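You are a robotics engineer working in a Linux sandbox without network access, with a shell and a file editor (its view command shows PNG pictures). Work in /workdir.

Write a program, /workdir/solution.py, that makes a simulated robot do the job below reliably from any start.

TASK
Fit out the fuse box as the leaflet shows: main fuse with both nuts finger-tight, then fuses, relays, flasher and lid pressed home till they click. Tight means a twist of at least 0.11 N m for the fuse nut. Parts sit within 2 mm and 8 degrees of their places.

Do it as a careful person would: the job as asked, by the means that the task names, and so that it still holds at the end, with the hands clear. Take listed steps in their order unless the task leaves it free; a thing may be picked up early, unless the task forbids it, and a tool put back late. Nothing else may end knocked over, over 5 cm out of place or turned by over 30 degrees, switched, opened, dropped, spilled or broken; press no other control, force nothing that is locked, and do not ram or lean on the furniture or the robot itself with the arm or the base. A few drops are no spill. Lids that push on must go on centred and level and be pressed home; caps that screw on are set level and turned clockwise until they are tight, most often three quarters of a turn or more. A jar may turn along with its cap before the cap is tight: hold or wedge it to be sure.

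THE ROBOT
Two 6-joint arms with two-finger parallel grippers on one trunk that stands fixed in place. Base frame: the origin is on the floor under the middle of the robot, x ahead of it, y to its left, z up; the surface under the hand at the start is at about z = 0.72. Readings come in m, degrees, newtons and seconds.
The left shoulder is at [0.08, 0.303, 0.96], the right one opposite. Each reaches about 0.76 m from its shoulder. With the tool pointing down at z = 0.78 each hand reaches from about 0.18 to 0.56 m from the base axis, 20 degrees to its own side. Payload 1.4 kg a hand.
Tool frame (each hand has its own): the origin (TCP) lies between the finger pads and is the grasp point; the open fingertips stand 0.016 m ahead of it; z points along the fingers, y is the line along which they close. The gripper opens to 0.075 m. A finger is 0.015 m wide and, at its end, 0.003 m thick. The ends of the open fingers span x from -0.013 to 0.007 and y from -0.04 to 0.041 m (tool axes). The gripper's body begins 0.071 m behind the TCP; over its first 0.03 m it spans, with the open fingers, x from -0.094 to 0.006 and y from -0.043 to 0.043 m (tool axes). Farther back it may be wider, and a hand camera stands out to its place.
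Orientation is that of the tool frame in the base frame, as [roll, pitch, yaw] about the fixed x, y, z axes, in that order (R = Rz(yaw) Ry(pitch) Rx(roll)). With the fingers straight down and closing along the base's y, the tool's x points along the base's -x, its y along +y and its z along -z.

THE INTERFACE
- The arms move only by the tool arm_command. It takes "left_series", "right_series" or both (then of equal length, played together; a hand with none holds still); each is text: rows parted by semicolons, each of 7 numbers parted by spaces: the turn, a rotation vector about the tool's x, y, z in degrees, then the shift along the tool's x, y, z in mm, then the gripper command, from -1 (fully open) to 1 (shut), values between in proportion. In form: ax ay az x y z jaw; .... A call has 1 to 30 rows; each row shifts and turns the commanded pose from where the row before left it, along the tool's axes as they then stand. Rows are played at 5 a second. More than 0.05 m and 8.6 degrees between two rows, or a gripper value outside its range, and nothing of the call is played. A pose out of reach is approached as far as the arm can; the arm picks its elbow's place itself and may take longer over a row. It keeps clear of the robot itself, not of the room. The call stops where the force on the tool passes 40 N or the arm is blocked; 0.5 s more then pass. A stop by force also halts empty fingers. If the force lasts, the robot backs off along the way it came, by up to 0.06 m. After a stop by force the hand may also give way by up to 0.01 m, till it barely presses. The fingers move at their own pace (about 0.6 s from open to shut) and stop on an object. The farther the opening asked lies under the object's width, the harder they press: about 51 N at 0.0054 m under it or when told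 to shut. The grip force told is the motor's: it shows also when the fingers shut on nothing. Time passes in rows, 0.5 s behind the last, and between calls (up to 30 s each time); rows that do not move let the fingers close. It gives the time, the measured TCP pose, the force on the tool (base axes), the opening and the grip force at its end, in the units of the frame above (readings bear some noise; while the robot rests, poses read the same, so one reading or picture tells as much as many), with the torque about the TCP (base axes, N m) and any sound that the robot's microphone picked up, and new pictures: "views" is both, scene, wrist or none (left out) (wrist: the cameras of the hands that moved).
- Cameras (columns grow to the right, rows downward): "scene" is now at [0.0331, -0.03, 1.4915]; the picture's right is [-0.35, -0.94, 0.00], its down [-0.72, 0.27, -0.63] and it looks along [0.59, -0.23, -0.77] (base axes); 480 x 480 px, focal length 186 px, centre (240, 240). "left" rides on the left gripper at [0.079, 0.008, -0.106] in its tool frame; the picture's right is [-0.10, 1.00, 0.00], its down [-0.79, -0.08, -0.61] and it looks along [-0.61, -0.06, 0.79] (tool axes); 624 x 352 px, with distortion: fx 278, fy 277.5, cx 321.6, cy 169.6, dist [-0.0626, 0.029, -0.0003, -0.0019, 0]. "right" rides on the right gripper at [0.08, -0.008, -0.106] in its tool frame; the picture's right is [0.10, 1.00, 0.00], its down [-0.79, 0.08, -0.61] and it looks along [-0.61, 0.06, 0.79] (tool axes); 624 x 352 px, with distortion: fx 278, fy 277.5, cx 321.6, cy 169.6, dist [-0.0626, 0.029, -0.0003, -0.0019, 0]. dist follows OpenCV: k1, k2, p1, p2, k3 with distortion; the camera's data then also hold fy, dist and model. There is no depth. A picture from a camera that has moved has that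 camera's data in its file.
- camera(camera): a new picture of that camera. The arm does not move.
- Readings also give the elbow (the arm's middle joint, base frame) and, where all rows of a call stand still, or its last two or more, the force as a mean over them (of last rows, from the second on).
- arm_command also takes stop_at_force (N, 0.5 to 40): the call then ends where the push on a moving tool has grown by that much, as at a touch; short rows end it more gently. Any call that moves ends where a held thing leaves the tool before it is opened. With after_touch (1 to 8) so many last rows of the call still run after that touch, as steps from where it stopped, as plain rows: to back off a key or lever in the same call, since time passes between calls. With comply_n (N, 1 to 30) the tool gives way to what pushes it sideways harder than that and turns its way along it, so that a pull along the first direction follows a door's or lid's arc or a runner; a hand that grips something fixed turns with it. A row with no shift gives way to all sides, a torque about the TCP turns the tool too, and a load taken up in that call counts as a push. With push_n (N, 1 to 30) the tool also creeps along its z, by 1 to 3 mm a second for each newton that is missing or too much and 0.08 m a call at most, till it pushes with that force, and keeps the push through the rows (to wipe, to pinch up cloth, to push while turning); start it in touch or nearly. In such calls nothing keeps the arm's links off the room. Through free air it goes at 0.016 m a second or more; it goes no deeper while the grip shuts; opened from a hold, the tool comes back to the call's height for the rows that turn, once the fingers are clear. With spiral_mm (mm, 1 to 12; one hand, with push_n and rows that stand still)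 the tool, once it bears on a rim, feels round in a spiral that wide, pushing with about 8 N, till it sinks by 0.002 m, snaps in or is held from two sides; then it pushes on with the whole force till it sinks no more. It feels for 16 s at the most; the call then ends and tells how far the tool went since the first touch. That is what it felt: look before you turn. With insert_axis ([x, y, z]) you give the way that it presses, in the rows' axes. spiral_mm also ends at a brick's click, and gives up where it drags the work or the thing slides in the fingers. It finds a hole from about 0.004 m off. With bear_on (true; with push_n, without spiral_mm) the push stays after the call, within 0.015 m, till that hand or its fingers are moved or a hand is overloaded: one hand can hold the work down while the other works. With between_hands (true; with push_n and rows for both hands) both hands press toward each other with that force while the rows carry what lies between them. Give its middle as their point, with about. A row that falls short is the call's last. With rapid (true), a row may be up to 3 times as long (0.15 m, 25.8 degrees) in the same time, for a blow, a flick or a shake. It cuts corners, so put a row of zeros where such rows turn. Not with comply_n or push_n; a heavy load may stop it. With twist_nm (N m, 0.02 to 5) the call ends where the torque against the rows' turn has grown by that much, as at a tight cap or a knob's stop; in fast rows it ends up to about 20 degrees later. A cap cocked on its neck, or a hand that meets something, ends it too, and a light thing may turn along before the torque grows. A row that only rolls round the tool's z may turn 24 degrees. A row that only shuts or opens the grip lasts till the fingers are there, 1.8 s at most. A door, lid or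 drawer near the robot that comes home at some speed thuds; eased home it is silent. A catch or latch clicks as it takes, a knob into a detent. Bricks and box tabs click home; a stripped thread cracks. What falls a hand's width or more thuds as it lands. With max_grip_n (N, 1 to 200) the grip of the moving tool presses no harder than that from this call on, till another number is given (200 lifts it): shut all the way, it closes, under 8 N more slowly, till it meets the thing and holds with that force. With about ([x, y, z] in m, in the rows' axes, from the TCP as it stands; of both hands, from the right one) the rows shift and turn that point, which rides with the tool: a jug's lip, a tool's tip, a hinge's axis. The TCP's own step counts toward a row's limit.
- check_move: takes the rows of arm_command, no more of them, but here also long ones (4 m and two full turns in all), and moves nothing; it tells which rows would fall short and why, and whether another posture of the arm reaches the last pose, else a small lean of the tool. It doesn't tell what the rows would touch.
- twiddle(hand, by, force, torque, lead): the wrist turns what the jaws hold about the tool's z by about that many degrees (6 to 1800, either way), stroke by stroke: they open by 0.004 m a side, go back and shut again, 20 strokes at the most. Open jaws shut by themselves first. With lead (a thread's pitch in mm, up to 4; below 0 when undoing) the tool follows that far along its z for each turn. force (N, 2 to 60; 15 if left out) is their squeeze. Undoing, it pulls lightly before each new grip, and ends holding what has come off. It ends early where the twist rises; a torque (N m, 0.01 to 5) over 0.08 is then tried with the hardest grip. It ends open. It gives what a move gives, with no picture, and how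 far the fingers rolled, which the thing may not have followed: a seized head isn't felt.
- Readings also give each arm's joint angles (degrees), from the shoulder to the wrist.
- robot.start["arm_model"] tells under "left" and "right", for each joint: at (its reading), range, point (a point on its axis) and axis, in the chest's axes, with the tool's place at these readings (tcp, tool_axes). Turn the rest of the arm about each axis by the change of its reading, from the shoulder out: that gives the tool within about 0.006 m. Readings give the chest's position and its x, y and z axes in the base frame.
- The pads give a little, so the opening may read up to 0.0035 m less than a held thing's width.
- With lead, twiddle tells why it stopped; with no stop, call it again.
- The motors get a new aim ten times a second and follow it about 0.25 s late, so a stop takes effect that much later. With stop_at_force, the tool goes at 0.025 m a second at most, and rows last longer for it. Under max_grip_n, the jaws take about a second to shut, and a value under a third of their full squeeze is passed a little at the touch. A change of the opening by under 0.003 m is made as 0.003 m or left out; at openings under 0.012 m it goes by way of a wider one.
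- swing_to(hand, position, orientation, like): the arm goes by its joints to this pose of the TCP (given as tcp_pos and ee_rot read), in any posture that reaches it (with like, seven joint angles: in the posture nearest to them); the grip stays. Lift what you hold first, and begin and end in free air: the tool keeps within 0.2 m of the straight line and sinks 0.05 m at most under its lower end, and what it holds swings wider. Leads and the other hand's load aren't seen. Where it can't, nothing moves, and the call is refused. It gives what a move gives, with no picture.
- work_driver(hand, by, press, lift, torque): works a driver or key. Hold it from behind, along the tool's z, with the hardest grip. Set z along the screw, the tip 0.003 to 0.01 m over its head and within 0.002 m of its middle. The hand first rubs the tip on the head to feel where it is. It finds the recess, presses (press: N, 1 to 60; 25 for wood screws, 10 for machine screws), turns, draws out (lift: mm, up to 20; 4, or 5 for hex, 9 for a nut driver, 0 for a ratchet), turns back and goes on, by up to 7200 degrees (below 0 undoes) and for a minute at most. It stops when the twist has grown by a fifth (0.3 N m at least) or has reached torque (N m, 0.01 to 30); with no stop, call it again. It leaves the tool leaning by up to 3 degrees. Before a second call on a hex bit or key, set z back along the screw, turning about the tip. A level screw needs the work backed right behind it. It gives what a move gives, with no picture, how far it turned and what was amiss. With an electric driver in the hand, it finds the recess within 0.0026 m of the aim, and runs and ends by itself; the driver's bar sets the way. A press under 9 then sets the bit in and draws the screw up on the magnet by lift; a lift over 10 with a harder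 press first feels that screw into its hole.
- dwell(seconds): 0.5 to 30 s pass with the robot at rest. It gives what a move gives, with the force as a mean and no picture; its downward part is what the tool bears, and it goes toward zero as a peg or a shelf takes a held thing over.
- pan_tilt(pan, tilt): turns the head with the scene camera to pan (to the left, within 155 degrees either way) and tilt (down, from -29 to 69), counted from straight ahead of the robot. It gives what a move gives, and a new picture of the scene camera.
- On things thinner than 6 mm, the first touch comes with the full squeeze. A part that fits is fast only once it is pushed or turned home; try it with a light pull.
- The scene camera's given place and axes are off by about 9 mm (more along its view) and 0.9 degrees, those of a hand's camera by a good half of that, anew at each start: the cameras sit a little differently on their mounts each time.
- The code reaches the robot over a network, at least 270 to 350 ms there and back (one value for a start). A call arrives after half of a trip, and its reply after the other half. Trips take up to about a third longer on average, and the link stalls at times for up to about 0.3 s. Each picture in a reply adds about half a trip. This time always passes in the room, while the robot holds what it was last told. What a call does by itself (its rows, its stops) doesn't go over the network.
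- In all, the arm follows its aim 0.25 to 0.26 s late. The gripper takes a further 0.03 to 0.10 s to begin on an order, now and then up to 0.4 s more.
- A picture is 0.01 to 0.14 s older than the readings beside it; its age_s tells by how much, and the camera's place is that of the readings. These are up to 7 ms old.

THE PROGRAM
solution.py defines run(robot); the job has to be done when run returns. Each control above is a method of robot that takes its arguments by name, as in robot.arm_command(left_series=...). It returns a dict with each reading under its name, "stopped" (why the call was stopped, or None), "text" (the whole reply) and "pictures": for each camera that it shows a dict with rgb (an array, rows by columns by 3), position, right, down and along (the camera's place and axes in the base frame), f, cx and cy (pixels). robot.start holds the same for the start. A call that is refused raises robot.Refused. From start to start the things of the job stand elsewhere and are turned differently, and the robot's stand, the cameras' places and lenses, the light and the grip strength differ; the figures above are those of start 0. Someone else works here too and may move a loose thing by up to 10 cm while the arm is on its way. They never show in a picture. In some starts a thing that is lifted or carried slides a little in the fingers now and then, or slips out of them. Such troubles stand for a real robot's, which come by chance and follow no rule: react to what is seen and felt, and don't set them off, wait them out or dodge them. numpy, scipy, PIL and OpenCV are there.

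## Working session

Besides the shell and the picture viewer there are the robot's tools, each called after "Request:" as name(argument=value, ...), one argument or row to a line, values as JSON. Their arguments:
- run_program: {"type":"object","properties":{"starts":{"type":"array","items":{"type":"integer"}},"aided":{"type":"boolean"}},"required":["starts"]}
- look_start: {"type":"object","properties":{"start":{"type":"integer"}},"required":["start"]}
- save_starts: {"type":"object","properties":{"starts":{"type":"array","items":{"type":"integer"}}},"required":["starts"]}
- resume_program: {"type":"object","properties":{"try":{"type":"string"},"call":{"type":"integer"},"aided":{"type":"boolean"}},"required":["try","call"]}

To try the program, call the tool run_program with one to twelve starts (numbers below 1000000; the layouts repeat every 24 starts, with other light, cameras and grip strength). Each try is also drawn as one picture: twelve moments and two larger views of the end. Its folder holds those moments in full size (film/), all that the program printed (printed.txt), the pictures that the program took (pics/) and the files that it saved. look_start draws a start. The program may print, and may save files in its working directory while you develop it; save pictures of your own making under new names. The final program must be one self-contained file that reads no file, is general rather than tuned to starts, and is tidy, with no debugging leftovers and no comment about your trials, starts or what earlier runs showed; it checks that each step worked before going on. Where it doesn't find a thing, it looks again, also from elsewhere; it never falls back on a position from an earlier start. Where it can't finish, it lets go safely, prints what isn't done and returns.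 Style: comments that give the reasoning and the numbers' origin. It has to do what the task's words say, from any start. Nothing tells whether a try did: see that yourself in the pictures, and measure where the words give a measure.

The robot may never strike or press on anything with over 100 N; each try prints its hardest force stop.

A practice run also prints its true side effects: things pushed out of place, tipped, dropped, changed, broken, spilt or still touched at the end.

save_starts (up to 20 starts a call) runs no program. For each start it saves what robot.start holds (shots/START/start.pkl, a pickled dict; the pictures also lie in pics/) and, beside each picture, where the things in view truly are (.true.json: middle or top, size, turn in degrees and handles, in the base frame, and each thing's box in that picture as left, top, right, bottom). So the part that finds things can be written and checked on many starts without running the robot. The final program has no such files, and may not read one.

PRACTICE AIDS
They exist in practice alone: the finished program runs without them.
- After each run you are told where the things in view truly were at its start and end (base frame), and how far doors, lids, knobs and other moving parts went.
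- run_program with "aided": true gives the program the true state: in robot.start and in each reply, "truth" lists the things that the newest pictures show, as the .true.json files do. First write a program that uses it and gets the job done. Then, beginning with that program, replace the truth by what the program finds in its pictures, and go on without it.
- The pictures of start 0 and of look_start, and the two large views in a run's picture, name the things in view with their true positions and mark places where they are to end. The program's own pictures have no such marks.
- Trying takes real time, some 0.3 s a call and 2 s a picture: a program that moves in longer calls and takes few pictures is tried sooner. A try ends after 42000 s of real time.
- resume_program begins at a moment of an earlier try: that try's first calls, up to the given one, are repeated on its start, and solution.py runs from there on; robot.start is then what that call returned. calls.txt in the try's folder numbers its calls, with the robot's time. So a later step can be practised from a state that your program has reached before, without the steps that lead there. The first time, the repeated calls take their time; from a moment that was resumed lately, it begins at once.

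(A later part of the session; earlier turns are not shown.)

```bash
cd /workdir && cat src/s6_find.py; cat src/dbg.py; cat dev/e12.py
```

```text
# ---------------------------------------------------------------- finding the parts

# Large parts first, so that their pins do not pass for small ones; those that look alike compete.
SEARCH_ORDER = (("lid",), ("main", "relay", "flasher"), ("cartridge",), ("blade",), ("nut",))


def local_peaks(values, radius, least):
    """The rows and columns of the local maxima, highest first."""
    top = cv2.dilate(values, np.ones((2 * radius + 1,) * 2))
    places = np.argwhere((values == top) & (values > least))
    return places[np.argsort(-values[tuple(places.T)])]


def is_black(T, views):
    """Whether the top of a relay-sized thing is black (0.6 of the bench's brightness or less) or grey (0.9 or more)."""
    top = T[:3, 3] + grid(*[np.arange(-8, 9, 2) * MM] * 2, 12 * MM)
    return bool(np.median([view.colour(view.project(top), "shade") for view in views]) < -0.14)


class Finder(Room):
    def fingers(self):
        return [(Solid(corners / MM, None), hand.tool()) for hand in self.hands for corners in finger_solids(hand.opening)]

    def paint(self, view, wanted=None):
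        """Works out the colours of a picture.  Known things that share a part's colour count as unseen."""
        def clear_of(T, *bodies):
            return view.outside([apply(T, fill(cuboid(body.corners.min(0), body.corners.max(0)), 0.05)) for body in bodies], 1)

        lid = self.parts[-1]
        view.free = view.free * clear_of(np.eye(4), PLATE)
        if self.leaflet is not None:
            view.free = view.free * clear_of(self.leaflet, LEAFLET)
        case, block = clear_of(self.box, CASE, *BOLTS, *POSTS), clear_of(self.box, BLOCK)
        bench = 1 - clear_of(self.box, brick((-280, -500, -29), (190, 300, -28), None))
        classify(view, bench * view.free * case * block > 0, clear_of(self.box, FLANGES) == 0)
        haze = 1 if lid.T is None or lid is wanted else clear_of(lid.T, lid.kind.shape.solids[1])
        for colour, seen in ("dark", case * block), ("neutral", case * haze), ("black", case), ("warm", block):
            view.colours[colour][seen == 0] = 128

    def level(self, points):
        """Height of whatever lies under the points, loose things aside."""
        flat, height = apply(inv(self.box), points)[..., :2], np.full(np.shape(points)[:-1], self.bench)
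        for body in FLANGES, *BOLTS, CASE, BLOCK:
            low, high = body.corners.min(0), body.corners.max(0)
            height[((flat > low[:2]) & (flat < high[:2])).all(-1)] = self.box[2, 3] + high[2]
        return height

    def rested(self, kind, T):
        """The poses T, raised or lowered until the part bears on what is under it."""
        points = kind.shape.edges[0, ::3] @ T[:, :3, :3].transpose(0, 2, 1)
        heights = (self.level(T[:, None, :3, 3] + 0.85 * points) - points[..., 2]).max(1)
        return poses(np.c_[T[:, :2, 3], heights], T[:, :3, :3])

    def unhidden(self, view, point, without=()):
        """A mask of the pixels in which no known thing stands between the camera and `point`."""
        bodies = []
        for S, half in self.solids([self.parts[-1], *without]):        # the lid is clear
            here, eye = apply(inv(S), [point, view.centre])
            k = (np.abs(here) - half).argmax()        # the face that parts the body from the point
            if 0 < abs(here[k]) - half[k] < 0.08 and eye[k] * np.sign(here[k]) < half[k] and half.max() < 0.15:
                bodies.append(apply(S, fill(cuboid(-half, half), 0.05)))
        return view.outside(bodies, 1)

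    def showing(self, views, point, size, count=3):
        """The views that show a thing of this size at `point` best: whole, near and steep."""
        spots, ranked, clear = cuboid((-size, -size, 0), (size, size, size / 2))[None], [], []
        for view in views:
            ray, share = view.centre - point, view.sample(view.project(point + 1.3 * spots), view.free).mean()
            if ray @ view.T[:3, 2] < 0 and share > 0.6:
                ranked.append((ray @ ray / ray[2] / share ** 4, view))
        for rank, view in sorted(ranked, key=lambda item: item[0])[:2 * count]:
            mask = self.unhidden(view, point)
            share = view.sample(view.project(point + 0.6 * spots), mask).mean()
            if share > 0.3:
                clear.append((rank / share ** 4, view, mask))
        clear.sort(key=lambda item: item[0])
        return [view.masked(mask) for rank, view, mask in clear[:count] if rank < 2.5 * clear[0][0]]

    def find_leaflet(self, views):
        """The leaflet's foot is a long white strip."""
        for view in views:
            self.paint(view)
        cell = 2 * MM
        xs, ys = np.arange(0.1, 0.34, cell), np.arange(-0.4, 0.5, cell)
        paper = evidence(views, apply(self.box, grid(xs, ys, -BOX_HEIGHT)), "neutral")

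        def draw(yaw):
            x, y, _ = np.moveaxis(apply(turn(z=-yaw), grid(np.arange(-30, 31) * cell, np.arange(-125, 126) * cell)), -1, 0)
            return np.where((x > 0) & (np.abs(y) < 0.21), 1, -1).astype(np.float32) * (np.abs(x) < 0.016) * (np.abs(y) < 0.245)

        _, yaw, row, column = best_matches(paper, draw, np.arange(-10, 10.1, 0.5) * DEG)[0]
        self.leaflet = self.box @ shift(xs[row], ys[column], -BOX_HEIGHT) @ turn(z=yaw) @ LEAFLET_LEAN

    def fit_resting(self, kind, up, point, views):
        """The pose near `point` at which a part that lies with `up` upward best explains the views."""
        score = functools.partial(agreement, kind.shape, views=views)
        x, y, yaw = combinations(point[0] + np.array([-3, 3]) * MM, point[1] + np.array([-3, 3]) * MM, np.arange(0, 360, 15) * DEG)
        T = kind.resting(up, x, y, yaw, self.level(point))
        if kind.name == "flasher":        # it may have rolled
            T = np.concatenate([T @ turn(z=roll * DEG) for roll in (0, 45, 90, 135)])
        T = evolve(score, T, np.array([2, 2, 0, 0, 0, 8]) * U6)
        around = self.level(point + cuboid((-1, -1, 0), (1, 1, 0)) * kind.shape.high.max() * 1.3)
        level = self.sharpen(kind, T, views, [2, 2, 0.1, 0.1, 0.1, 8])
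        if kind.name == "lid" or np.ptp(around) < 1 * MM:
            return level
        T = evolve(score, T[None], np.array([3, 3, 0, 14, 14, 8]) * U6, 7, mend=functools.partial(self.rested, kind))
        leaning = self.sharpen(kind, T, views, [2, 2, 0.7, 5, 5, 8])
        return leaning if leaning[0] > level[0] - 0.03 else level

    def sharpen(self, kind, T, views, spread):
        """Draws the pose onto the edges; returns how well it then fits, and the pose."""
        sharp, _ = fit_edges(kind.shape, T, views, spread * U6, reach=6 if kind.name == "lid" else 3)
        before, after = overlap(kind.shape, T, views), overlap(kind.shape, sharp, views)
        return (after, sharp) if after > before - 0.12 else (before, T)

    def candidates(self, kind, views, ground, any_face):
        """Scores, poses and views of the likeliest parts of a kind that lie on the points `ground`."""
        points = ground + (0, 0, kind.resting(kind.ups[0], 0, 0, 0.0, 0)[2, 3] + 1 * MM)
        plane = evidence(views, points, kind.colour)
        if kind.name == "lid":        # its dark handle lies in the middle of a haze
            plane = np.minimum(plane, 3 * cv2.blur(evidence(views, points, "haze"), (45, 45)))
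        width = np.prod(kind.half) ** (1 / 3) / np.linalg.norm(points[1, 0] - points[0, 0])
        blobs = cv2.GaussianBlur(plane.clip(0), (0, 0), 0.6 * width) - cv2.GaussianBlur(plane.clip(0), (0, 0), 1.5 * width)
        peaks = [point for point in points[tuple(local_peaks(blobs, int(1.5 * width), 0.08).T)] if point[0] > 0.18 and not self.occupied(point)]
        options = []
        for point in peaks[:9 if kind.colour in ("neutral", "dark") else 5]:
            seen = self.showing(views, point, kind.half.max())
            if seen:
                fits = [self.fit_resting(kind, kind.ups[0], point, seen)]
                if 0.2 < fits[0][0] < 0.6 and kind.colour not in ("neutral", "dark") or any_face:
                    fits += [(score - 0.1, T) for up in kind.ups[1:] for score, T in [self.fit_resting(kind, up, point, seen)]]
                options.append((*max(fits, key=lambda fit: fit[0]), seen))
        return [option for option in options if self.possible(kind, option[1])]

    def possible(self, kind, T):
        """Whether a part can lie there: on the bench, which begins at x = 0.17.  Black things may pass
        for the lid's handle, but then the lid would be inside a fixture."""
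        points = apply(shift(z=6 * MM) @ T, kind.shape.edges[0]).astype(np.float32)
        return T[0, 3] > 0.18 and (kind.name != "lid" or clearances(np.eye(4)[None], points, 0 * points[:, 0], self.solids(self.parts))[0] > -5 * MM)

    def occupied(self, point):
        bodies = [bounds(body, part.T) for part in self.parts if part.T is not None for body in part.kind.shape.solids]
        return any(np.all(np.abs(apply(inv(S), point)) < half + 3 * MM) for S, half in bodies + [bounds(post, self.box) for post in POSTS])

    def detect(self, views, least, any_face=False):
        """Places those parts that are missing and that the views show with a score over `least`."""
        for view in views:
            self.paint(view)
        ground = apply(self.box, grid(np.arange(-0.32, 0.32, 2 * MM), np.arange(-0.6, 0.52, 2 * MM)))
        ground[..., 2] = self.level(ground)
        for names in SEARCH_ORDER:
            missing = [part for part in self.parts if part.T is None and part.kind.name in names]
            options = [(*option, kind) for kind in dict.fromkeys(part.kind for part in missing) for option in self.candidates(kind, views, ground, any_face)]
            for score, T, seen, kind in sorted(options, key=lambda option: -option[0]):
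                part = next((part for part in missing if part.T is None and part.kind is kind and part.black in (None, is_black(T, seen))), None)
                if score > 0.15: log('cand', kind.colour, kind.name, '%.2f' % score, apply(inv(self.box), T[:3, 3]) / MM, part is not None and not self.occupied(T[:3, 3]))  #DBG
                if part is not None and score > least and not self.occupied(T[:3, 3]):
                    part.T = read_print(kind, T, views, self.bodies(self.parts[-1:]))
                    part.score = score  #DBG
            if missing and "lid" in names:
                for view in views:
                    self.paint(view)

    def survey(self, step=0.0):
        """Views of the whole bench around the box; `step` shifts them."""
        places = [(x, y) for x in (-0.22, -0.11, 0.0, 0.1, 0.19) for y in (0.27, 0.1, -0.07, -0.24, -0.41)] + [(-0.08, 0.44), (0.1, 0.44)]
        return self.pictures([(apply(self.box, (x - step / 2, y + step, -BOX_HEIGHT)), -UP) for x, y in places], 0.26)

    def close_looks(self, parts):
        """Near views of parts; of those with print on their head, from both ends."""
        return self.pictures([(part.T[:3, 3], unit(-UP + side * part.T[:3, 2] * (1, 1, 0))) for part in parts
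                              if part.kind.name != "lid" for side in ((0.8, -0.8) if part.kind.name in PRINTED else (0,))], 0.17)

    def confirm(self, views, any_face):
        """Takes near views of all that might be a missing part, and places those that hold up."""
        for _ in range(2):
            missing = [part for part in self.parts if part.T is None]
            self.detect(views, 0.15, any_face)
            guessed = [part for part in missing if part.T is not None]
            if guessed:
                views += self.close_looks(guessed)
                for part in guessed:
                    part.T = None
                self.detect(views, 0.33, any_face)
            if not guessed or all(part.T is not None for part in missing):
                break

    def search(self, wanted, near=None):
        """Finds the wanted parts: first around the point `near`, then all over the bench."""
        if near is not None:
            spots = near * (1, 1, 0) + self.bench * UP + np.array([(-0.05, 0, 0), (0.05, 0.04, 0), (0.05, -0.04, 0)])
            self.confirm(self.pictures([(spot, -UP) for spot in spots], 0.24), True)
        for step in (0.0, 0.08, -0.05):
            if any(part.T is None for part in wanted):
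                views = self.survey(step)
                if self.leaflet is None:
                    self.find_leaflet(views)
                for part in self.parts:        # one may have been moved, or taken for another
                    part.T = part.T if part.fitted else None
                self.confirm(views, near is not None or step != 0)
        for part in wanted: log('FOUND', part.name, *(() if part.T is None else ('%.2f' % part.score, part.T[:3, 3], part.T[2, :3])))  #DBG

    def search_again(self, part):
        near, part.T = None if part.T is None else part.T[:3, 3], None
        self.search([part], near)

    def locate(self, part, view, read=True):
        """Corrects a lying part's pose by a near view.  Returns False if that shows it is not there."""
        kind, turning = part.kind, 3 if part.kind.name == "flasher" else 7        # a round thing looks alike from all sides
        self.paint(view, part)
        view = view.masked(self.unhidden(view, part.T[:3, 3], [part]))
        area, right, wrong = coverage(kind.shape, part.T[None], [view])[:, 0, 0]
        if right + wrong < 0.35 * area:
            log('locate', part.name, 'hidden'); shot(view, [(kind.shape, part.T)], 'hidden')  #DBG
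            return True
        T = evolve(functools.partial(agreement, kind.shape, views=[view]), part.T[None], np.array([2.5, 2.5, 0.5, 0, 0, turning]) * U6)
        score, T = self.sharpen(kind, T, [view], [2, 2, 0.7, 0.5, 0.5, turning])
        T = slide(T, part.T, view, np.array([2, 2, 0.7]))
        log('locate', part.name, '%.2f' % score, (T - part.T)[:3, 3] / MM, rotvec(T[:3, :3] @ part.T[:3, :3].T) / DEG); shot(view, [(kind.shape, T)], 'loc %.2f' % score)  #DBG
        if score > 0.25:
            part.T = read_print(kind, T, [view], self.bodies([part, self.parts[-1]])) if read else T
        return score > 0.25

    def trace_held(self, kind, T, view, spread, axes):
        """The pose of a held part as a view has it; `spread` is along and about `axes` (mm, degrees)."""
        seen, contrast = fit_edges(kind.shape, T, [view], spread * U6, axes, self.fingers(), 4)
        seen = slide(seen, T, view, np.array(spread[:3]), axes)
        log('held', view.hand.side, '%.2f' % contrast, (seen - T)[:3, 3] @ axes / MM, rotvec(seen[:3, :3] @ T[:3, :3].T) @ axes / DEG); shot(view, [(kind.shape, seen)], 'hand'); keep_held(view, kind, T, self)  #DBG
        return seen

    def in_hand(self, hand, spread=(1.5, 0.3, 0.6, 1, 2, 1)):
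        """Corrects the pose of the held part in the fingers."""
        view = self.look(hand)
        hand.check_load()
        T = self.trace_held(hand.load.kind, view.tool @ hand.grip, view, spread, view.tool[:3, :3])
        hand.grip = inv(view.tool) @ (read_print(hand.load.kind, T, [view]) if hand.load.kind.name == "flasher" else T)

    def box_in(self, view):
        """The box's pose as a picture has it, or else as the last one had it."""
        hand, covers = view.hand, [(part.kind, part.T) for part in self.parts if part.fitted]
        if hand.load is not None:
            covers.append((hand.load.kind, view.tool @ hand.grip))
        box = sight_box(view, self.box, [apply(inv(self.box) @ T, body.corners) for kind, T in covers
                                         for body in kind.shape.solids[:1 if kind.name == "lid" else None]])     # the lid is clear
        log('box', *(() if box is None else (view.marks[0], between(self.box, box) / U6)))  #DBG
        hand.box = hand.box if box is None else box
        return hand.box
import pickle as _pk, os as _os, time as _time, sys as _sys  #DBG
np.set_printoptions(precision=2, suppress=True, linewidth=220)  #DBG
_D = dict(n=0, calls=0, f=None, t=None, t0=_time.time(), on=_os.path.exists('.link'), sim=0)  #DBG
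def log(*a):  #DBG
    if not _D['on']: return print(*a) if _os.environ.get('V') else None  #DBG
    if _D['f'] is None: _D['f'] = open('log.txt', 'w')  #DBG
    print('[%d %d %.0f]' % (_D['calls'], _D['n'], _D['sim']), *a, file=_D['f'], flush=True)  #DBG
def trace(h, r):  #DBG
    if not _D['on']: return  #DBG
    if _D['t'] is None: _D['t'] = open('trace.txt', 'w')  #DBG
    _D['calls'] += 1; _D['sim'] = r['time']; _D['truth'] = r.get('truth')  #DBG
    extra = [l for l in r['text'].splitlines() if not l.startswith(('left_', 'right_', 'time', 'chest', 'head')) and 'joints allow' not in l]  #DBG
    print(_D['calls'], r['time'], '%.0f/%.0f' % (_time.time() - _D['t0'], _time.process_time()), _sys._getframe(2).f_code.co_name, h.side[0], 'tip', apply(h.tool(), (0, 0, TIP)) / MM, 'q', h.q / DEG, 'F', h.force, 'M', h.moment, 'op', h.opening, h.grip_force, r['stopped'] or '', *extra, file=_D['t'], flush=True)  #DBG
    if _time.time() - _D['t0'] > _D.get('limit', 1e9): raise _Stop()  #DBG
class _Stop(Exception): pass  #DBG
def keep_view(v):  #DBG
    if not _D['on']: return  #DBG
    _D['n'] += 1; v.n = _D['n']; d = dict(v.__dict__); d['side'] = d.pop('hand').side if 'hand' in d else 'scene'  #DBG
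    d['rgb'] = cv2.imencode('.png', v.rgb)[1]; d['free'] = cv2.imencode('.png', v.free)[1]; d['truth'] = _D.get('truth')  #DBG
    _os.makedirs('v', exist_ok=True); _pk.dump(d, open('v/%04d.pkl' % _D['n'], 'wb'))  #DBG
def load_view(run, n):  #DBG
    v = View.__new__(View); v.__dict__ = _pk.load(open('%s/v/%04d.pkl' % (run, n), 'rb'))  #DBG
    v.rgb = cv2.imdecode(v.rgb, -1); v.free = cv2.imdecode(v.free, -1); return v  #DBG
def draw(v, shapes, centre=None, size=60, zoom=4, text=''):  #DBG
    c = v.project(shapes[0][1][:3, 3] if centre is None else centre)  #DBG
    im = cv2.warpAffine(v.rgb[:, :, ::-1], np.array([[zoom, 0, zoom * (size / 2 - c[0])], [0, zoom, zoom * (size / 2 - c[1])]]), (int(size * zoom),) * 2, flags=cv2.INTER_CUBIC)  #DBG
    im = np.ascontiguousarray(np.clip(im * float(np.clip(150 / (np.percentile(im, 80) + 1), 1, 2.2)), 0, 255).astype(np.uint8))  #DBG
    for k, (shape, T) in enumerate(shapes):  #DBG
        for p in (v.project(apply(T, visible_edges(shape, T, v, ())[0])) - c + size / 2) * zoom:  #DBG
            cv2.circle(im, tuple(int(x) for x in np.clip(p, -1e4, 1e4) * 8), 6, [(255, 255, 0), (255, 0, 255), (0, 255, 0)][k % 3], -1, cv2.LINE_AA, 3)  #DBG
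    cv2.putText(im, text, (3, 13), 0, .42, (0, 255, 255), 1); return im  #DBG
class _P(_pk.Pickler):  #DBG
    def persistent_id(self, o):  #DBG
        if o is _D.get('robot', 0): return 'robot'  #DBG
        if isinstance(o, type) and globals().get(o.__name__) is o and o.__module__ == View.__module__: return 'c' + o.__name__  #DBG
        if isinstance(o, Kind): return 'k' + [k for k, v in KINDS.items() if v is o][0]  #DBG
        if isinstance(o, np.ndarray) and o.ndim > 1 and o.shape[:2] == (352, 624): return 'none'  #DBG
class _U(_pk.Unpickler):  #DBG
    def persistent_load(self, p): return _D.get('robot') if p == 'robot' else None if p == 'none' else KINDS[p[1:]] if p[0] == 'k' else globals()[p[1:]]  #DBG
def checkpoint(obj, name):  #DBG
    if not _D['on']: return  #DBG
    _D['robot'] = obj.robot; _os.makedirs('cp', exist_ok=True); log('checkpoint', name)  #DBG
    _P(open('cp/%09.1f_%s.pkl' % (_D['sim'], name.replace(' ', '_')), 'wb')).dump(obj)  #DBG
def restore(robot, path=None):  #DBG
    import glob; _D['robot'] = robot  #DBG
    if path is None:  #DBG
        c = glob.glob('/workdir/runs/*_start%s/cp/*.pkl' % _os.getcwd().split('start')[-1])  #DBG
        path = min(sorted(c)[::-1], key=lambda f: round(abs(float(f.split('/')[-1].split('_')[0]) - robot.start['time']), 1))  #DBG
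    log('restore', path, robot and robot.start['time']); obj = _U(open(path, 'rb')).load()  #DBG
    for h in obj.hands if robot else (): q = h.q; h.read(robot.start); log('drift', (h.q - q) / DEG)  #DBG
    return obj  #DBG
_S = []  #DBG
def shot(v, shapes, text='', centre=None, size=None):  #DBG
    if not _D['on']: return  #DBG
    if size is None: size = float(np.clip(2.6 * 278 * (shapes[0][0].high - shapes[0][0].low).max() / np.linalg.norm(shapes[0][1][:3, 3] - v.centre), 60, 400))  #DBG
    _os.makedirs('s', exist_ok=True); _S.append(0)  #DBG
    cv2.imwrite('s/%04d.jpg' % len(_S), cv2.resize(draw(v, shapes, centre, size, 240.01 / size, '%d%s %s' % (v.n, v.hand.side[0], text)), (240, 240)))  #DBG
def keep_held(v, kind, T, r):  #DBG
    if not _D['on']: return  #DBG
    _os.makedirs('h', exist_ok=True); _pk.dump(([k for k, x in KINDS.items() if x is kind][0], T, [(h.tool(), h.opening, h.load is not None) for h in r.hands]), open('h/%04d.pkl' % v.n, 'wb'))  #DBG

def run(robot):
    s = int(_os.getcwd().split('start')[-1]); r = Fitter(robot); _D['limit'] = 32 * 60
    try:
        r.prepare()
        for k in {18: [9, 13, 14, 4], 11: [5, 16, 12, 17], 23: [12, 11, 4, 8], 16: [4, 8, 17], 3: [0, 1, 2], 12: [0, 1, 2], 19: [16, 8, 7, 17], 10: [14, 6, 17]}[s % 24]:
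            r.persist(r.fit, r.parts[k], 3)
    except _Stop: print('time')
```

```bash
cd /workdir && cat src/s4v_vision.py src/s1h_shape.py
```

```text
# ---------------------------------------------------------------- finding things in pictures
# Colours are told as logarithms against the bench's own colour, which cancels the light and the
# camera's cast: red over green, green over blue, brightness.

PALETTE = {"red": [(0.94, -0.02, -0.4), (0.6, -0.07, -0.1)], "pink": [(0.37, -0.32, 0.25)],
           "blue": [(-0.67, -0.62, -0.15), (-0.46, -0.63, -0.25), (-0.33, -0.45, 0.1)], "green": [(-0.77, 0.35, -0.25), (-0.5, 0.18, 0.0)],
           "yellow": [(0.08, 0.99, 0.0), (0.04, 0.62, 0.1)], "warm": [(0.12, 0.2, 0.1), (0.3, 0.25, -0.1), (0.1, 0.35, -0.2)],
           "neutral": [(-0.02, -0.08, -1.3), (-0.07, -0.17, -0.8), (-0.07, -0.17, -0.3), (-0.07, -0.16, 0.2)],
           "bench": [(0.0, 0.0, 0.1), (0.0, 0.0, -0.45)], "flange": [(-0.31, -0.27, -0.6)]}
BRIGHTNESS_WEIGHT = 0.12        # shadows change brightness eight times as much as they change hue
PRINTED = ("relay", "flasher", "cartridge")        # parts whose pose is read from their print
LETTERING = 0.06                # a cartridge's lettering darkens the middle of its head by more than this


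def classify(view, bench, flanges):
    """For each colour, a map from 1 (surely not) to 255 (surely so); 128 where nothing is seen.
    The masks tell where the bench and the box's flanges should be.  The light changes from place to place."""
    logs = np.log(cv2.GaussianBlur(view.rgb, (0, 0), 0.6).astype(np.float32) + 8)
    known = bench if bench.sum() > 500 else view.free > 0
    logs -= np.median(logs[known][::7], 0)
    blue = logs[..., 2] - logs[..., 0]        # the clear lid tints what lies behind it
    blue -= np.percentile(blue[known][::7], 30)
    plain = (bench & (np.ptp(logs, axis=2) < 0.2))[::8, ::8, None].astype(np.float32)
    light = cv2.GaussianBlur(logs[::8, ::8] * plain, (0, 0), 6) / (cv2.GaussianBlur(plain, (0, 0), 6)[..., None] + 0.05)
    logs -= cv2.resize(light, logs.shape[1::-1])
    planes = logs[..., 0] - logs[..., 1], logs[..., 1] - logs[..., 2], logs.mean(2)
    distances = np.sqrt([np.min([(planes[0] - a) ** 2 + (planes[1] - b) ** 2 + (BRIGHTNESS_WEIGHT * (planes[2] - c)) ** 2
                                 for a, b, c in samples], 0) for samples in PALETTE.values()])
    distances[-1] += ~flanges
    best, second = np.partition(distances, 1, axis=0)[:2]
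    maps = {"dark": -5 * (planes[2] + 0.3), "shade": planes[2] / 2, "haze": 20 * (blue - 0.07)}
    for name, own in zip(list(PALETTE)[:-2], distances):
        rival = np.where(own == best, second, best)
        maps[name] = 2.5 * (rival - own) / (rival + own)
    maps["black"] = np.minimum(maps["dark"], maps["neutral"])
    view.colours = {name: (128.5 + np.clip(values, -1, 1) * view.free * 127).astype(np.uint8) for name, values in maps.items()}


def evidence(views, points, colour):
    """For a grid of points, how surely they have a colour (-1 to 1); near and steep views count most."""
    total, weights = 0.0, 1.0
    for view in views:
        rays = (points - view.centre).astype(np.float32)
        uv = view.pixels(rays @ view.T[:3, :3].astype(np.float32))
        weight = view.sample(uv, view.free) * (rays @ view.T[:3, 2] > 0) * rays[..., 2] ** 2 / (rays ** 2).sum(-1) ** 2.5
        total, weights = total + weight * view.colour(uv, colour), weights + weight
    return (total / weights).astype(np.float32)


def coverage(shape, T, views):
    """For each of the shape's colours and the poses T: its area in the pictures, and how much of that
    has the colour and has not."""
    sums = np.zeros((3, len(shape.skin), len(T)))
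    ends = np.array([shape.solids[0].corners.min(0), shape.solids[0].corners.max(0)], np.float32)
    for view in views:
        M = (inv(view.T) @ T).astype(np.float32)
        towards = -np.einsum("nij,ni->nj", M[:, :3, :3], M[:, :3, 3])
        towards /= np.linalg.norm(towards, axis=1, keepdims=True)
        for k, (colour, (points, normals)) in enumerate(shape.skin.items()):
            area = (towards @ normals.T).clip(0)
            some = area.any(0)
            points, normals, area = points[some], normals[some], area[:, some]
            if k > 0:        # pins may lie behind the body
                reach = (ends[:, None, None] - points) / (towards[:, None] + 1e-9)
                area *= reach.min(0).max(-1).clip(0) > reach.max(0).min(-1)
            if len(points):
                match = area * view.colour(view.pixels(points @ M[:, :3, :3].transpose(0, 2, 1) + M[:, None, :3, 3]), colour)
                if k == 0 and shape.shiny:        # metal is grey where it mirrors the ceiling, but not where it mirrors the bench
                    up, n = T[:, 2, :3].astype(np.float32), normals / np.linalg.norm(normals, axis=1, keepdims=True)
                    rising = 2 * (towards @ n.T) * (up @ n.T) > (towards * up).sum(1, keepdims=True)
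                    area, match = area * rising, np.where(rising, match, -0.5 * match.clip(0))
                sums[:, k] += area.sum(1), match.clip(0).sum(1), -match.clip(None, 0).sum(1)
    return sums


def agreement(shape, T, views):
    _, right, wrong = coverage(shape, T, views)
    return (right - wrong).sum(0)


def overlap(shape, T, views):
    """How well a pose accounts for a patch of colour, from 0 to 1: the colour fills it and ends at it,
    and the pins are where they should be.  What is unseen counts half against it."""
    size = 1 + min(0.5, 10 * MM / np.ptp(np.vstack([points for points, _ in shape.skin.values()]), axis=0).max())
    area, right, wrong = coverage(shape, np.array([T, T @ np.diag([size, size, size, 1])]), views) + 1e-9
    filled = (2 * right / (area + right + wrong))[:, 0]
    own, wider = right.sum(0)
    beyond = np.clip((wider * size ** 2 - own) / (own * (size ** 2 - 1)), 0, 1)
    pins = 0.6 if shape.solids[0].colour == "neutral" else 0.2        # much else is grey
    return filled[0] * (1 - pins * max(0, 1 - filled[-1] / 0.4)) * (1 - beyond)


def evolve(score, T, spread, rounds=5, count=100, mend=lambda T: T):
    """Random search for the pose that scores best, from the poses T, along the base's axes."""
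    random, T = np.random.default_rng(0), mend(T)
    values = score(T)
    for k in range(rounds):
        best = np.argsort(-values)[:6]
        d = random.normal(size=(count, 6)) * spread * 0.62 ** k
        parents = T[best[np.arange(count) % len(best)]]
        children = mend(poses(parents[:, :3, 3] + d[:, :3], Rotation.from_rotvec(d[:, 3:]).as_matrix() @ parents[:, :3, :3]))
        T, values = np.concatenate([T[best], children]), np.r_[values[best], score(children)]
    return T[values.argmax()]


def visible_edges(shape, T, view, covers):
    """The shape's edge points that the view shows, their directions, and weights: an outline is
    seen more surely than a crease."""
    points, directions, one, two = shape.edges
    eye = apply(inv(T), view.centre)
    front = [((eye - points) * n).sum(1) > 0 for n in (one, two)]
    weights = np.where(front[0] != front[1], 1.0, 0.4 * (front[0] & ((one * two).sum(1) < 0.7)))
    keep = np.flatnonzero(weights)
    for solid, S in [(solid, T) for solid in shape.solids] + list(covers):
        keep = keep[~solid.hides(apply(inv(S) @ T, points[keep]), apply(inv(S), view.centre))]
    if len(keep):
        keep = keep[view.sample(view.project(apply(T, points[keep]))[None], view.free)[0] > 0]
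    return points[keep], directions[keep], weights[keep]


def edge_profiles(view, T, points, directions, offsets):
    """The pictures' contrast across the edges, at the given offsets in pixels."""
    uv = view.project(apply(T, points))
    along = view.project(apply(T, points + 0.1 * MM * directions)) - uv
    along /= np.linalg.norm(along, axis=1, keepdims=True) + 1e-12
    across = along[:, ::-1] * (1, -1)
    line = uv[:, None] + across[:, None] * offsets[:, None]
    step = sum(np.sqrt(view.sample(line + (k * along + 0.6 * side * across)[:, None]) + 4) * side for k in (-1, 0, 1) for side in (-1, 1))
    return uv, across, np.linalg.norm(step, axis=2) / 3


def fit_edges(shape, T, views, spread, axes=np.eye(3), covers=(), reach=3.0):
    """Draws a pose onto the edges in the pictures.  `spread` tells how far it may be off, along and
    about `axes`.  Returns the pose and the mean contrast along the edges."""
    F = pose(T[:3, 3], axes)
    offsets = np.arange(-2.5 * reach, 2.5 * reach + 0.1, 0.5)

    def place(x):
        return F @ pose(x[:3] * spread[:3], rot(x[3:] * spread[3:])) @ inv(F) @ T

    x, contrast = np.zeros(6), 0.0
    for widths in (reach * np.array([1, 1, 0.7, 0.7]), np.array([1.4, 1.4, 1.0, 1.0, 1.0])):
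        here, rows = place(x), []
        for view in views:
            points, directions, weights = visible_edges(shape, here, view, covers)
            if len(points):
                uv, across, profiles = edge_profiles(view, here, points, directions, offsets)
                J = [((view.project(apply(place(x + 0.01 * e), points)) - uv) * across).sum(1) * 100 for e in np.eye(6)]
                rows.append(np.c_[np.transpose(J), weights, profiles])
        if not rows:
            return T, 0.0
        J, weights, profiles = np.hsplit(np.vstack(rows), [6, 7])
        start, weights = x.copy(), weights[:, 0]
        for width in np.repeat(widths, 2):
            gap = offsets - (J @ (x - start))[:, None]
            pull = profiles ** 3 * np.exp(-0.5 * (gap / width) ** 2)
            strength = np.cbrt(pull.max(1))
            w = weights * np.minimum(strength / (np.median(strength) + 1e-9), 1) ** 2 / width ** 2
            error = (pull * gap).sum(1) / (pull.sum(1) + 1e-12)
            x += np.linalg.solve(J.T * w @ J + np.eye(6), J.T @ (w * error) - x)
        contrast = np.average(np.minimum(strength, 1.5), weights=weights)
    return place(x), contrast


def slide(T, start, view, spread, axes=np.eye(3)):
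    """One picture hardly tells distance: moves T along its line of sight to where it best agrees with
    the pose `start`, which may be off by `spread` along `axes`."""
    ray = T[:3, 3] - view.centre
    along, off = ray @ axes / spread, (T - start)[:3, 3] @ axes / spread
    return pose(-ray * (off @ along) / (along @ along)) @ T


def head_print(kind, T, views, covers):
    """The logarithm of the brightness on and around a part's head, in cells of 0.5 mm; None if no view
    shows that face well."""
    steps = np.arange(-40, 41) * 0.5 * MM
    face = apply(T, grid(steps, steps, kind.half[2]))
    spots = apply(T, grid(*np.outer(kind.half[:2], (-0.6, 0, 0.6)), kind.half[2])).reshape(-1, 3)
    best, sharpest = None, 2.0        # some 2 mm a pixel
    for view in views:
        ray = view.centre - face[40, 40]
        slant = unit(ray) @ T[:3, 2]
        if (slant > max(0.3, sharpest * np.linalg.norm(ray)) and ray @ view.T[:3, 2] < 0
                and view.sample(view.project(spots)[None], view.free).min() > 0.9
                and not any(body.hides(apply(inv(S), spots), apply(inv(S), view.centre)).any() for body, S in covers)):
            best, sharpest = view, slant / np.linalg.norm(ray)
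    return None if best is None else np.log(cv2.GaussianBlur(best.sample(best.project(face)).max(-1), (0, 0), 1.0) + 8)


def lettering(face):
    """How much darker a band across the middle of a face is than the bands 3.5 mm to either side."""
    if face is None:
        return LETTERING
    bands = [cv2.blur(image, (15, 3))[:, 38:43] for image in (face, face.T.copy())]
    return max((np.minimum(band[29:38], band[43:52]) - band[36:45]).max() for band in bands)


def read_print(kind, T, views, covers=()):
    """Turns a pose to suit the print: a relay's white bar marks its front, the line on the flasher
    runs across its pins, and only its lettering tells a cartridge's head from its foot."""
    head = head_print(kind, T, views, covers) if kind.name in PRINTED else None
    if kind.name == "cartridge":
        flipped = T @ turn(x=np.pi)
        log('print', kind.colour, '%.3f %.3f' % (lettering(head), lettering(head_print(kind, flipped, views, covers))))  #DBG
        return flipped if lettering(head_print(kind, flipped, views, covers)) > lettering(head) else T
    if head is None:
        return T
    x, y, _ = np.moveaxis(grid(*[np.arange(-35, 36) * 0.5] * 2), -1, 0)
    ink = cv2.morphologyEx(head, cv2.MORPH_TOPHAT if kind.name == "relay" else cv2.MORPH_BLACKHAT, np.ones((15, 15)))

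    def match(mask):
        return cv2.matchTemplate(ink, (mask / np.abs(mask).sum()).astype(np.float32), cv2.TM_CCORR).max()

    if kind.name == "relay":
        bar = (np.abs(y) < 8) * (1.0 * (np.abs(x + 11) < 1.7) - (np.abs(x + 5.5) < 1.7))
        log('print', kind.colour, np.array([match(np.rot90(bar, k)) for k in range(4)]))  #DBG
        return T @ turn(z=np.pi / 2 * np.argmax([match(np.rot90(bar, k)) for k in range(4)]))
    angles = np.arange(-90, 90, 1.5) * DEG
    lines = [np.exp(-(x * np.cos(a) + y * np.sin(a)) ** 2 / 1.5) * (x * x + y * y < 81) for a in angles]
    log('print flasher', angles[np.argmax([match(line) for line in lines])] / DEG, max([match(line) for line in lines]))  #DBG
    return T @ turn(z=angles[np.argmax([match(line) for line in lines])])


# ---------------------------------------------------------------- shapes

class Solid:
    """A convex body of one colour, given by its corners in mm."""

    def __init__(self, corners, colour):
        self.corners, self.colour = np.array(corners, float) * MM, colour
        hull = ConvexHull(self.corners)
        self.planes, self.triangles = hull.equations, self.corners[hull.simplices]
        self.edges = [(*self.corners[np.delete(hull.simplices[i], k)], self.planes[i, :3], self.planes[j, :3])
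                      for i, neighbours in enumerate(hull.neighbors) for k, j in enumerate(neighbours)
                      if i < j and self.planes[i, :3] @ self.planes[j, :3] < 0.9999]

    def contains(self, points):
        return (points @ self.planes[:, :3].T + self.planes[:, 3]).max(-1) < 0

    def hides(self, points, eye):
        """Whether the body lies between the points and the eye."""
        height = points @ self.planes[:, :3].T + self.planes[:, 3] + 0.1 * MM
        slope = (eye - points) @ self.planes[:, :3].T + 1e-12
        s = -height / slope
        return np.where(slope < 0, s, 0).max(-1).clip(0) < np.where(slope > 0, s, 1).min(-1).clip(None, 1)


def brick(low, high, colour):
    return Solid(cuboid(low, high), colour)


def prism(radius, low, high, colour, sides=20, at=(0, 0)):
    angles = np.arange(sides) * 2 * np.pi / sides
    return Solid([(at[0] + radius * np.cos(a), at[1] + radius * np.sin(a), z) for a in angles for z in (low, high)], colour)


class Shape:
    """Convex bodies that make up a thing, with evenly spread points on its skin and its edges."""

    def __init__(self, solids, shiny):
        self.solids, self.shiny = solids, shiny
        self.corners = np.vstack([solid.corners for solid in solids])
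        self.low, self.high = self.corners.min(0), self.corners.max(0)

    def outside(self, points, own):
        return ~np.any([np.zeros(len(points), bool)] + [solid.contains(points) for solid in self.solids if solid is not own], 0)

    def skin(self):
        """For each colour: points, normals times the area that each stands for."""
        groups = {}
        for solid in [solid for solid in self.solids if solid.colour]:
            a, b, c = solid.triangles.transpose(1, 0, 2)
            areas = np.linalg.norm(np.cross(b - a, c - a), axis=1) / 2
            count = int(np.clip(areas.sum() / (2.2 * MM) ** 2, 16, 300))
            share = (np.arange(count) + 0.5) / count * areas.sum()
            face = np.searchsorted(np.cumsum(areas), share)
            s = np.sqrt((np.cumsum(areas)[face] - share) / areas[face])[:, None]
            t = (np.arange(count) * 0.618034 % 1)[:, None]        # the golden ratio spreads them evenly
            points, normals = (a[face] + s * ((b - a)[face] + t * (c - b)[face])), solid.planes[face, :3]
            keep = self.outside(points + 0.1 * MM * normals, solid)
            groups.setdefault(solid.colour, []).append(np.hstack([points, normals * areas.sum() / count])[keep])
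        return {colour: np.hsplit(np.vstack(rows).astype(np.float32), 2) for colour, rows in groups.items()}

    def edges(self):
        """Points 1.5 mm apart: place, direction, and the normals of the two faces that meet there."""
        rows = []
        for solid in self.solids:
            for a, b, n, m in solid.edges:
                count = max(1, int(np.linalg.norm(b - a) / (1.5 * MM)) - 1)
                points = np.linspace(a, b, count + 2)[1:-1]
                keep = self.outside(points + 0.1 * MM * n, solid) & self.outside(points + 0.1 * MM * m, solid)
                rows += [(p, unit(b - a), n, m) for p in points[keep]]
        return np.array(rows).transpose(1, 0, 2)
```

```bash
cd /workdir && sed -n 1,60p src/s3_box.py; cat tools/story
```

```text
# ---------------------------------------------------------------- the fuse box
# Box frame: origin in the middle of the top, x to the back (the blade fuses are in front), y to the
# left.  All figures were measured on a mosaic of hand-camera pictures of the top.

BOX_HALF = np.array([67.5, 95.0]) * MM
BOX_HEIGHT = 28 * MM
# The white print: centre of brightness x, y, middle x, y, size x, y and amount of white (mm, mm2).
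MARKS = np.array(
    [(23.97, 70.16, 23.5, 70.1, 10.8, 22.0, 105), (24.43, 23.09, 23.5, 23.1, 10.8, 21.2, 95),
     (24.17, -23.89, 23.5, -23.9, 10.8, 22.0, 107), (23.71, -70.47, 23.7, -69.7, 5.0, 27.3, 63),
     (-12.36, 74.46, -12.3, 74.3, 6.4, 14.2, 38), (-12.40, 36.23, -12.3, 36.3, 6.4, 14.4, 38),
     (-16.34, -42.46, -16.3, -42.8, 5.8, 36.3, 106)]
    + [(x, y, -60.3, 70 - 20 * k, 6.6, 4.8 if white < 20 else 9.2, white) for k, (x, y, white) in enumerate(
        [(-60.48, 69.84, 27), (-60.44, 49.80, 27), (-60.36, 29.97, 29), (-60.43, 9.79, 27),
         (-60.29, -10.05, 30), (-60.37, -30.19, 29), (-60.21, -49.81, 17), (-60.32, -69.87, 30)])])
MARK_POINTS = np.c_[MARKS[:, :2] * MM, np.zeros(len(MARKS))]
STUDS = np.array([(0.5, -18.0, 0.0), (0.5, -68.0, 0.0)]) * MM
STUD_TOP = 19 * MM
CASE = brick((-71, -98.5, -28), (71, 98.5, 0), None)
FLANGES = brick((-60, -119, -28), (60, 119, -24), None)
BOLTS = [prism(5.5, -24, -20, None, 8, at) for at in itertools.product((-45, 45), (-110, 110))]
POSTS = [prism(4, 0, STUD_TOP / MM, None, 8, stud[:2] / MM) for stud in STUDS]
# A wooden parts block is mounted beside the box.  Behind them stands the leaflet, leaning back by 36 degrees.
BLOCK = brick((-74, -359, -28), (94, -151, -12), None)
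LEAFLET = brick((0, -210, 0), (60, 210, 330), None)
LEAFLET_LEAN = turn(y=36 * DEG)
NEIGHBOUR = brick((-100, 530, -28), (400, 1000, 50), None)        # the things of another job


def sketch_box(xs, ys):
    """The box's top as a grey picture over a grid of the box frame."""
    P = grid(xs, ys)[..., :2]
    image = np.where((np.abs(P) < BOX_HALF).all(-1), 0.0, 0.35)
    for _, _, x, y, dx, dy, white in MARKS:
        image[(np.abs(P / MM - (x, y)) < (dx / 2, dy / 2)).all(-1)] = white / (dx * dy)
    return image.astype(np.float32)


def best_matches(image, draw, yaws, count=1, valid=None):
    """Correlates `image` with the templates draw(yaw); returns (score, yaw, row, column) peaks."""
    scores = []
    for yaw in yaws:
        template = draw(yaw)
        pad = [(n // 2, n // 2) for n in template.shape[:2]] + [(0, 0)] * (image.ndim - 2)
        scores.append(cv2.matchTemplate(np.pad(image, pad), template, cv2.TM_CCORR) / np.linalg.norm(template))
    scores, peaks = np.array(scores), []
    for _ in range(count):
        k, row, column = np.unravel_index(scores.argmax(), scores.shape)
        peaks.append((scores[k, row, column], yaws[k], row, column))
        scores[:, max(0, row - 20):row + 20, max(0, column - 20):column + 20] = -np.inf
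    return peaks


def box_candidates(view, bench):
    """Likely box poses in a head picture: a dark slab with the brown parts block on its right."""
    cell = 4 * MM
    xs, ys = np.arange(0.2, 0.9, cell), np.arange(-0.7, 0.7, cell)
    uv = view.project(grid(xs, ys, bench + 0.02))
#!/bin/bash
# tools/story RUN [pattern]
for d in /workdir/runs/$1*; do echo "== $(basename $d)"; grep -E "${2:-TROUBLE|RESULT|DRAG|PICK|MEET|checkpoint (found|calib|gath)}" $d/log.txt | sed -E 's/ +/ /g; s/\[ /[/g; s/\.( |\])/\1/g; s/ fuse of slot /#/' | cut -c1-${3:-110}; done
```

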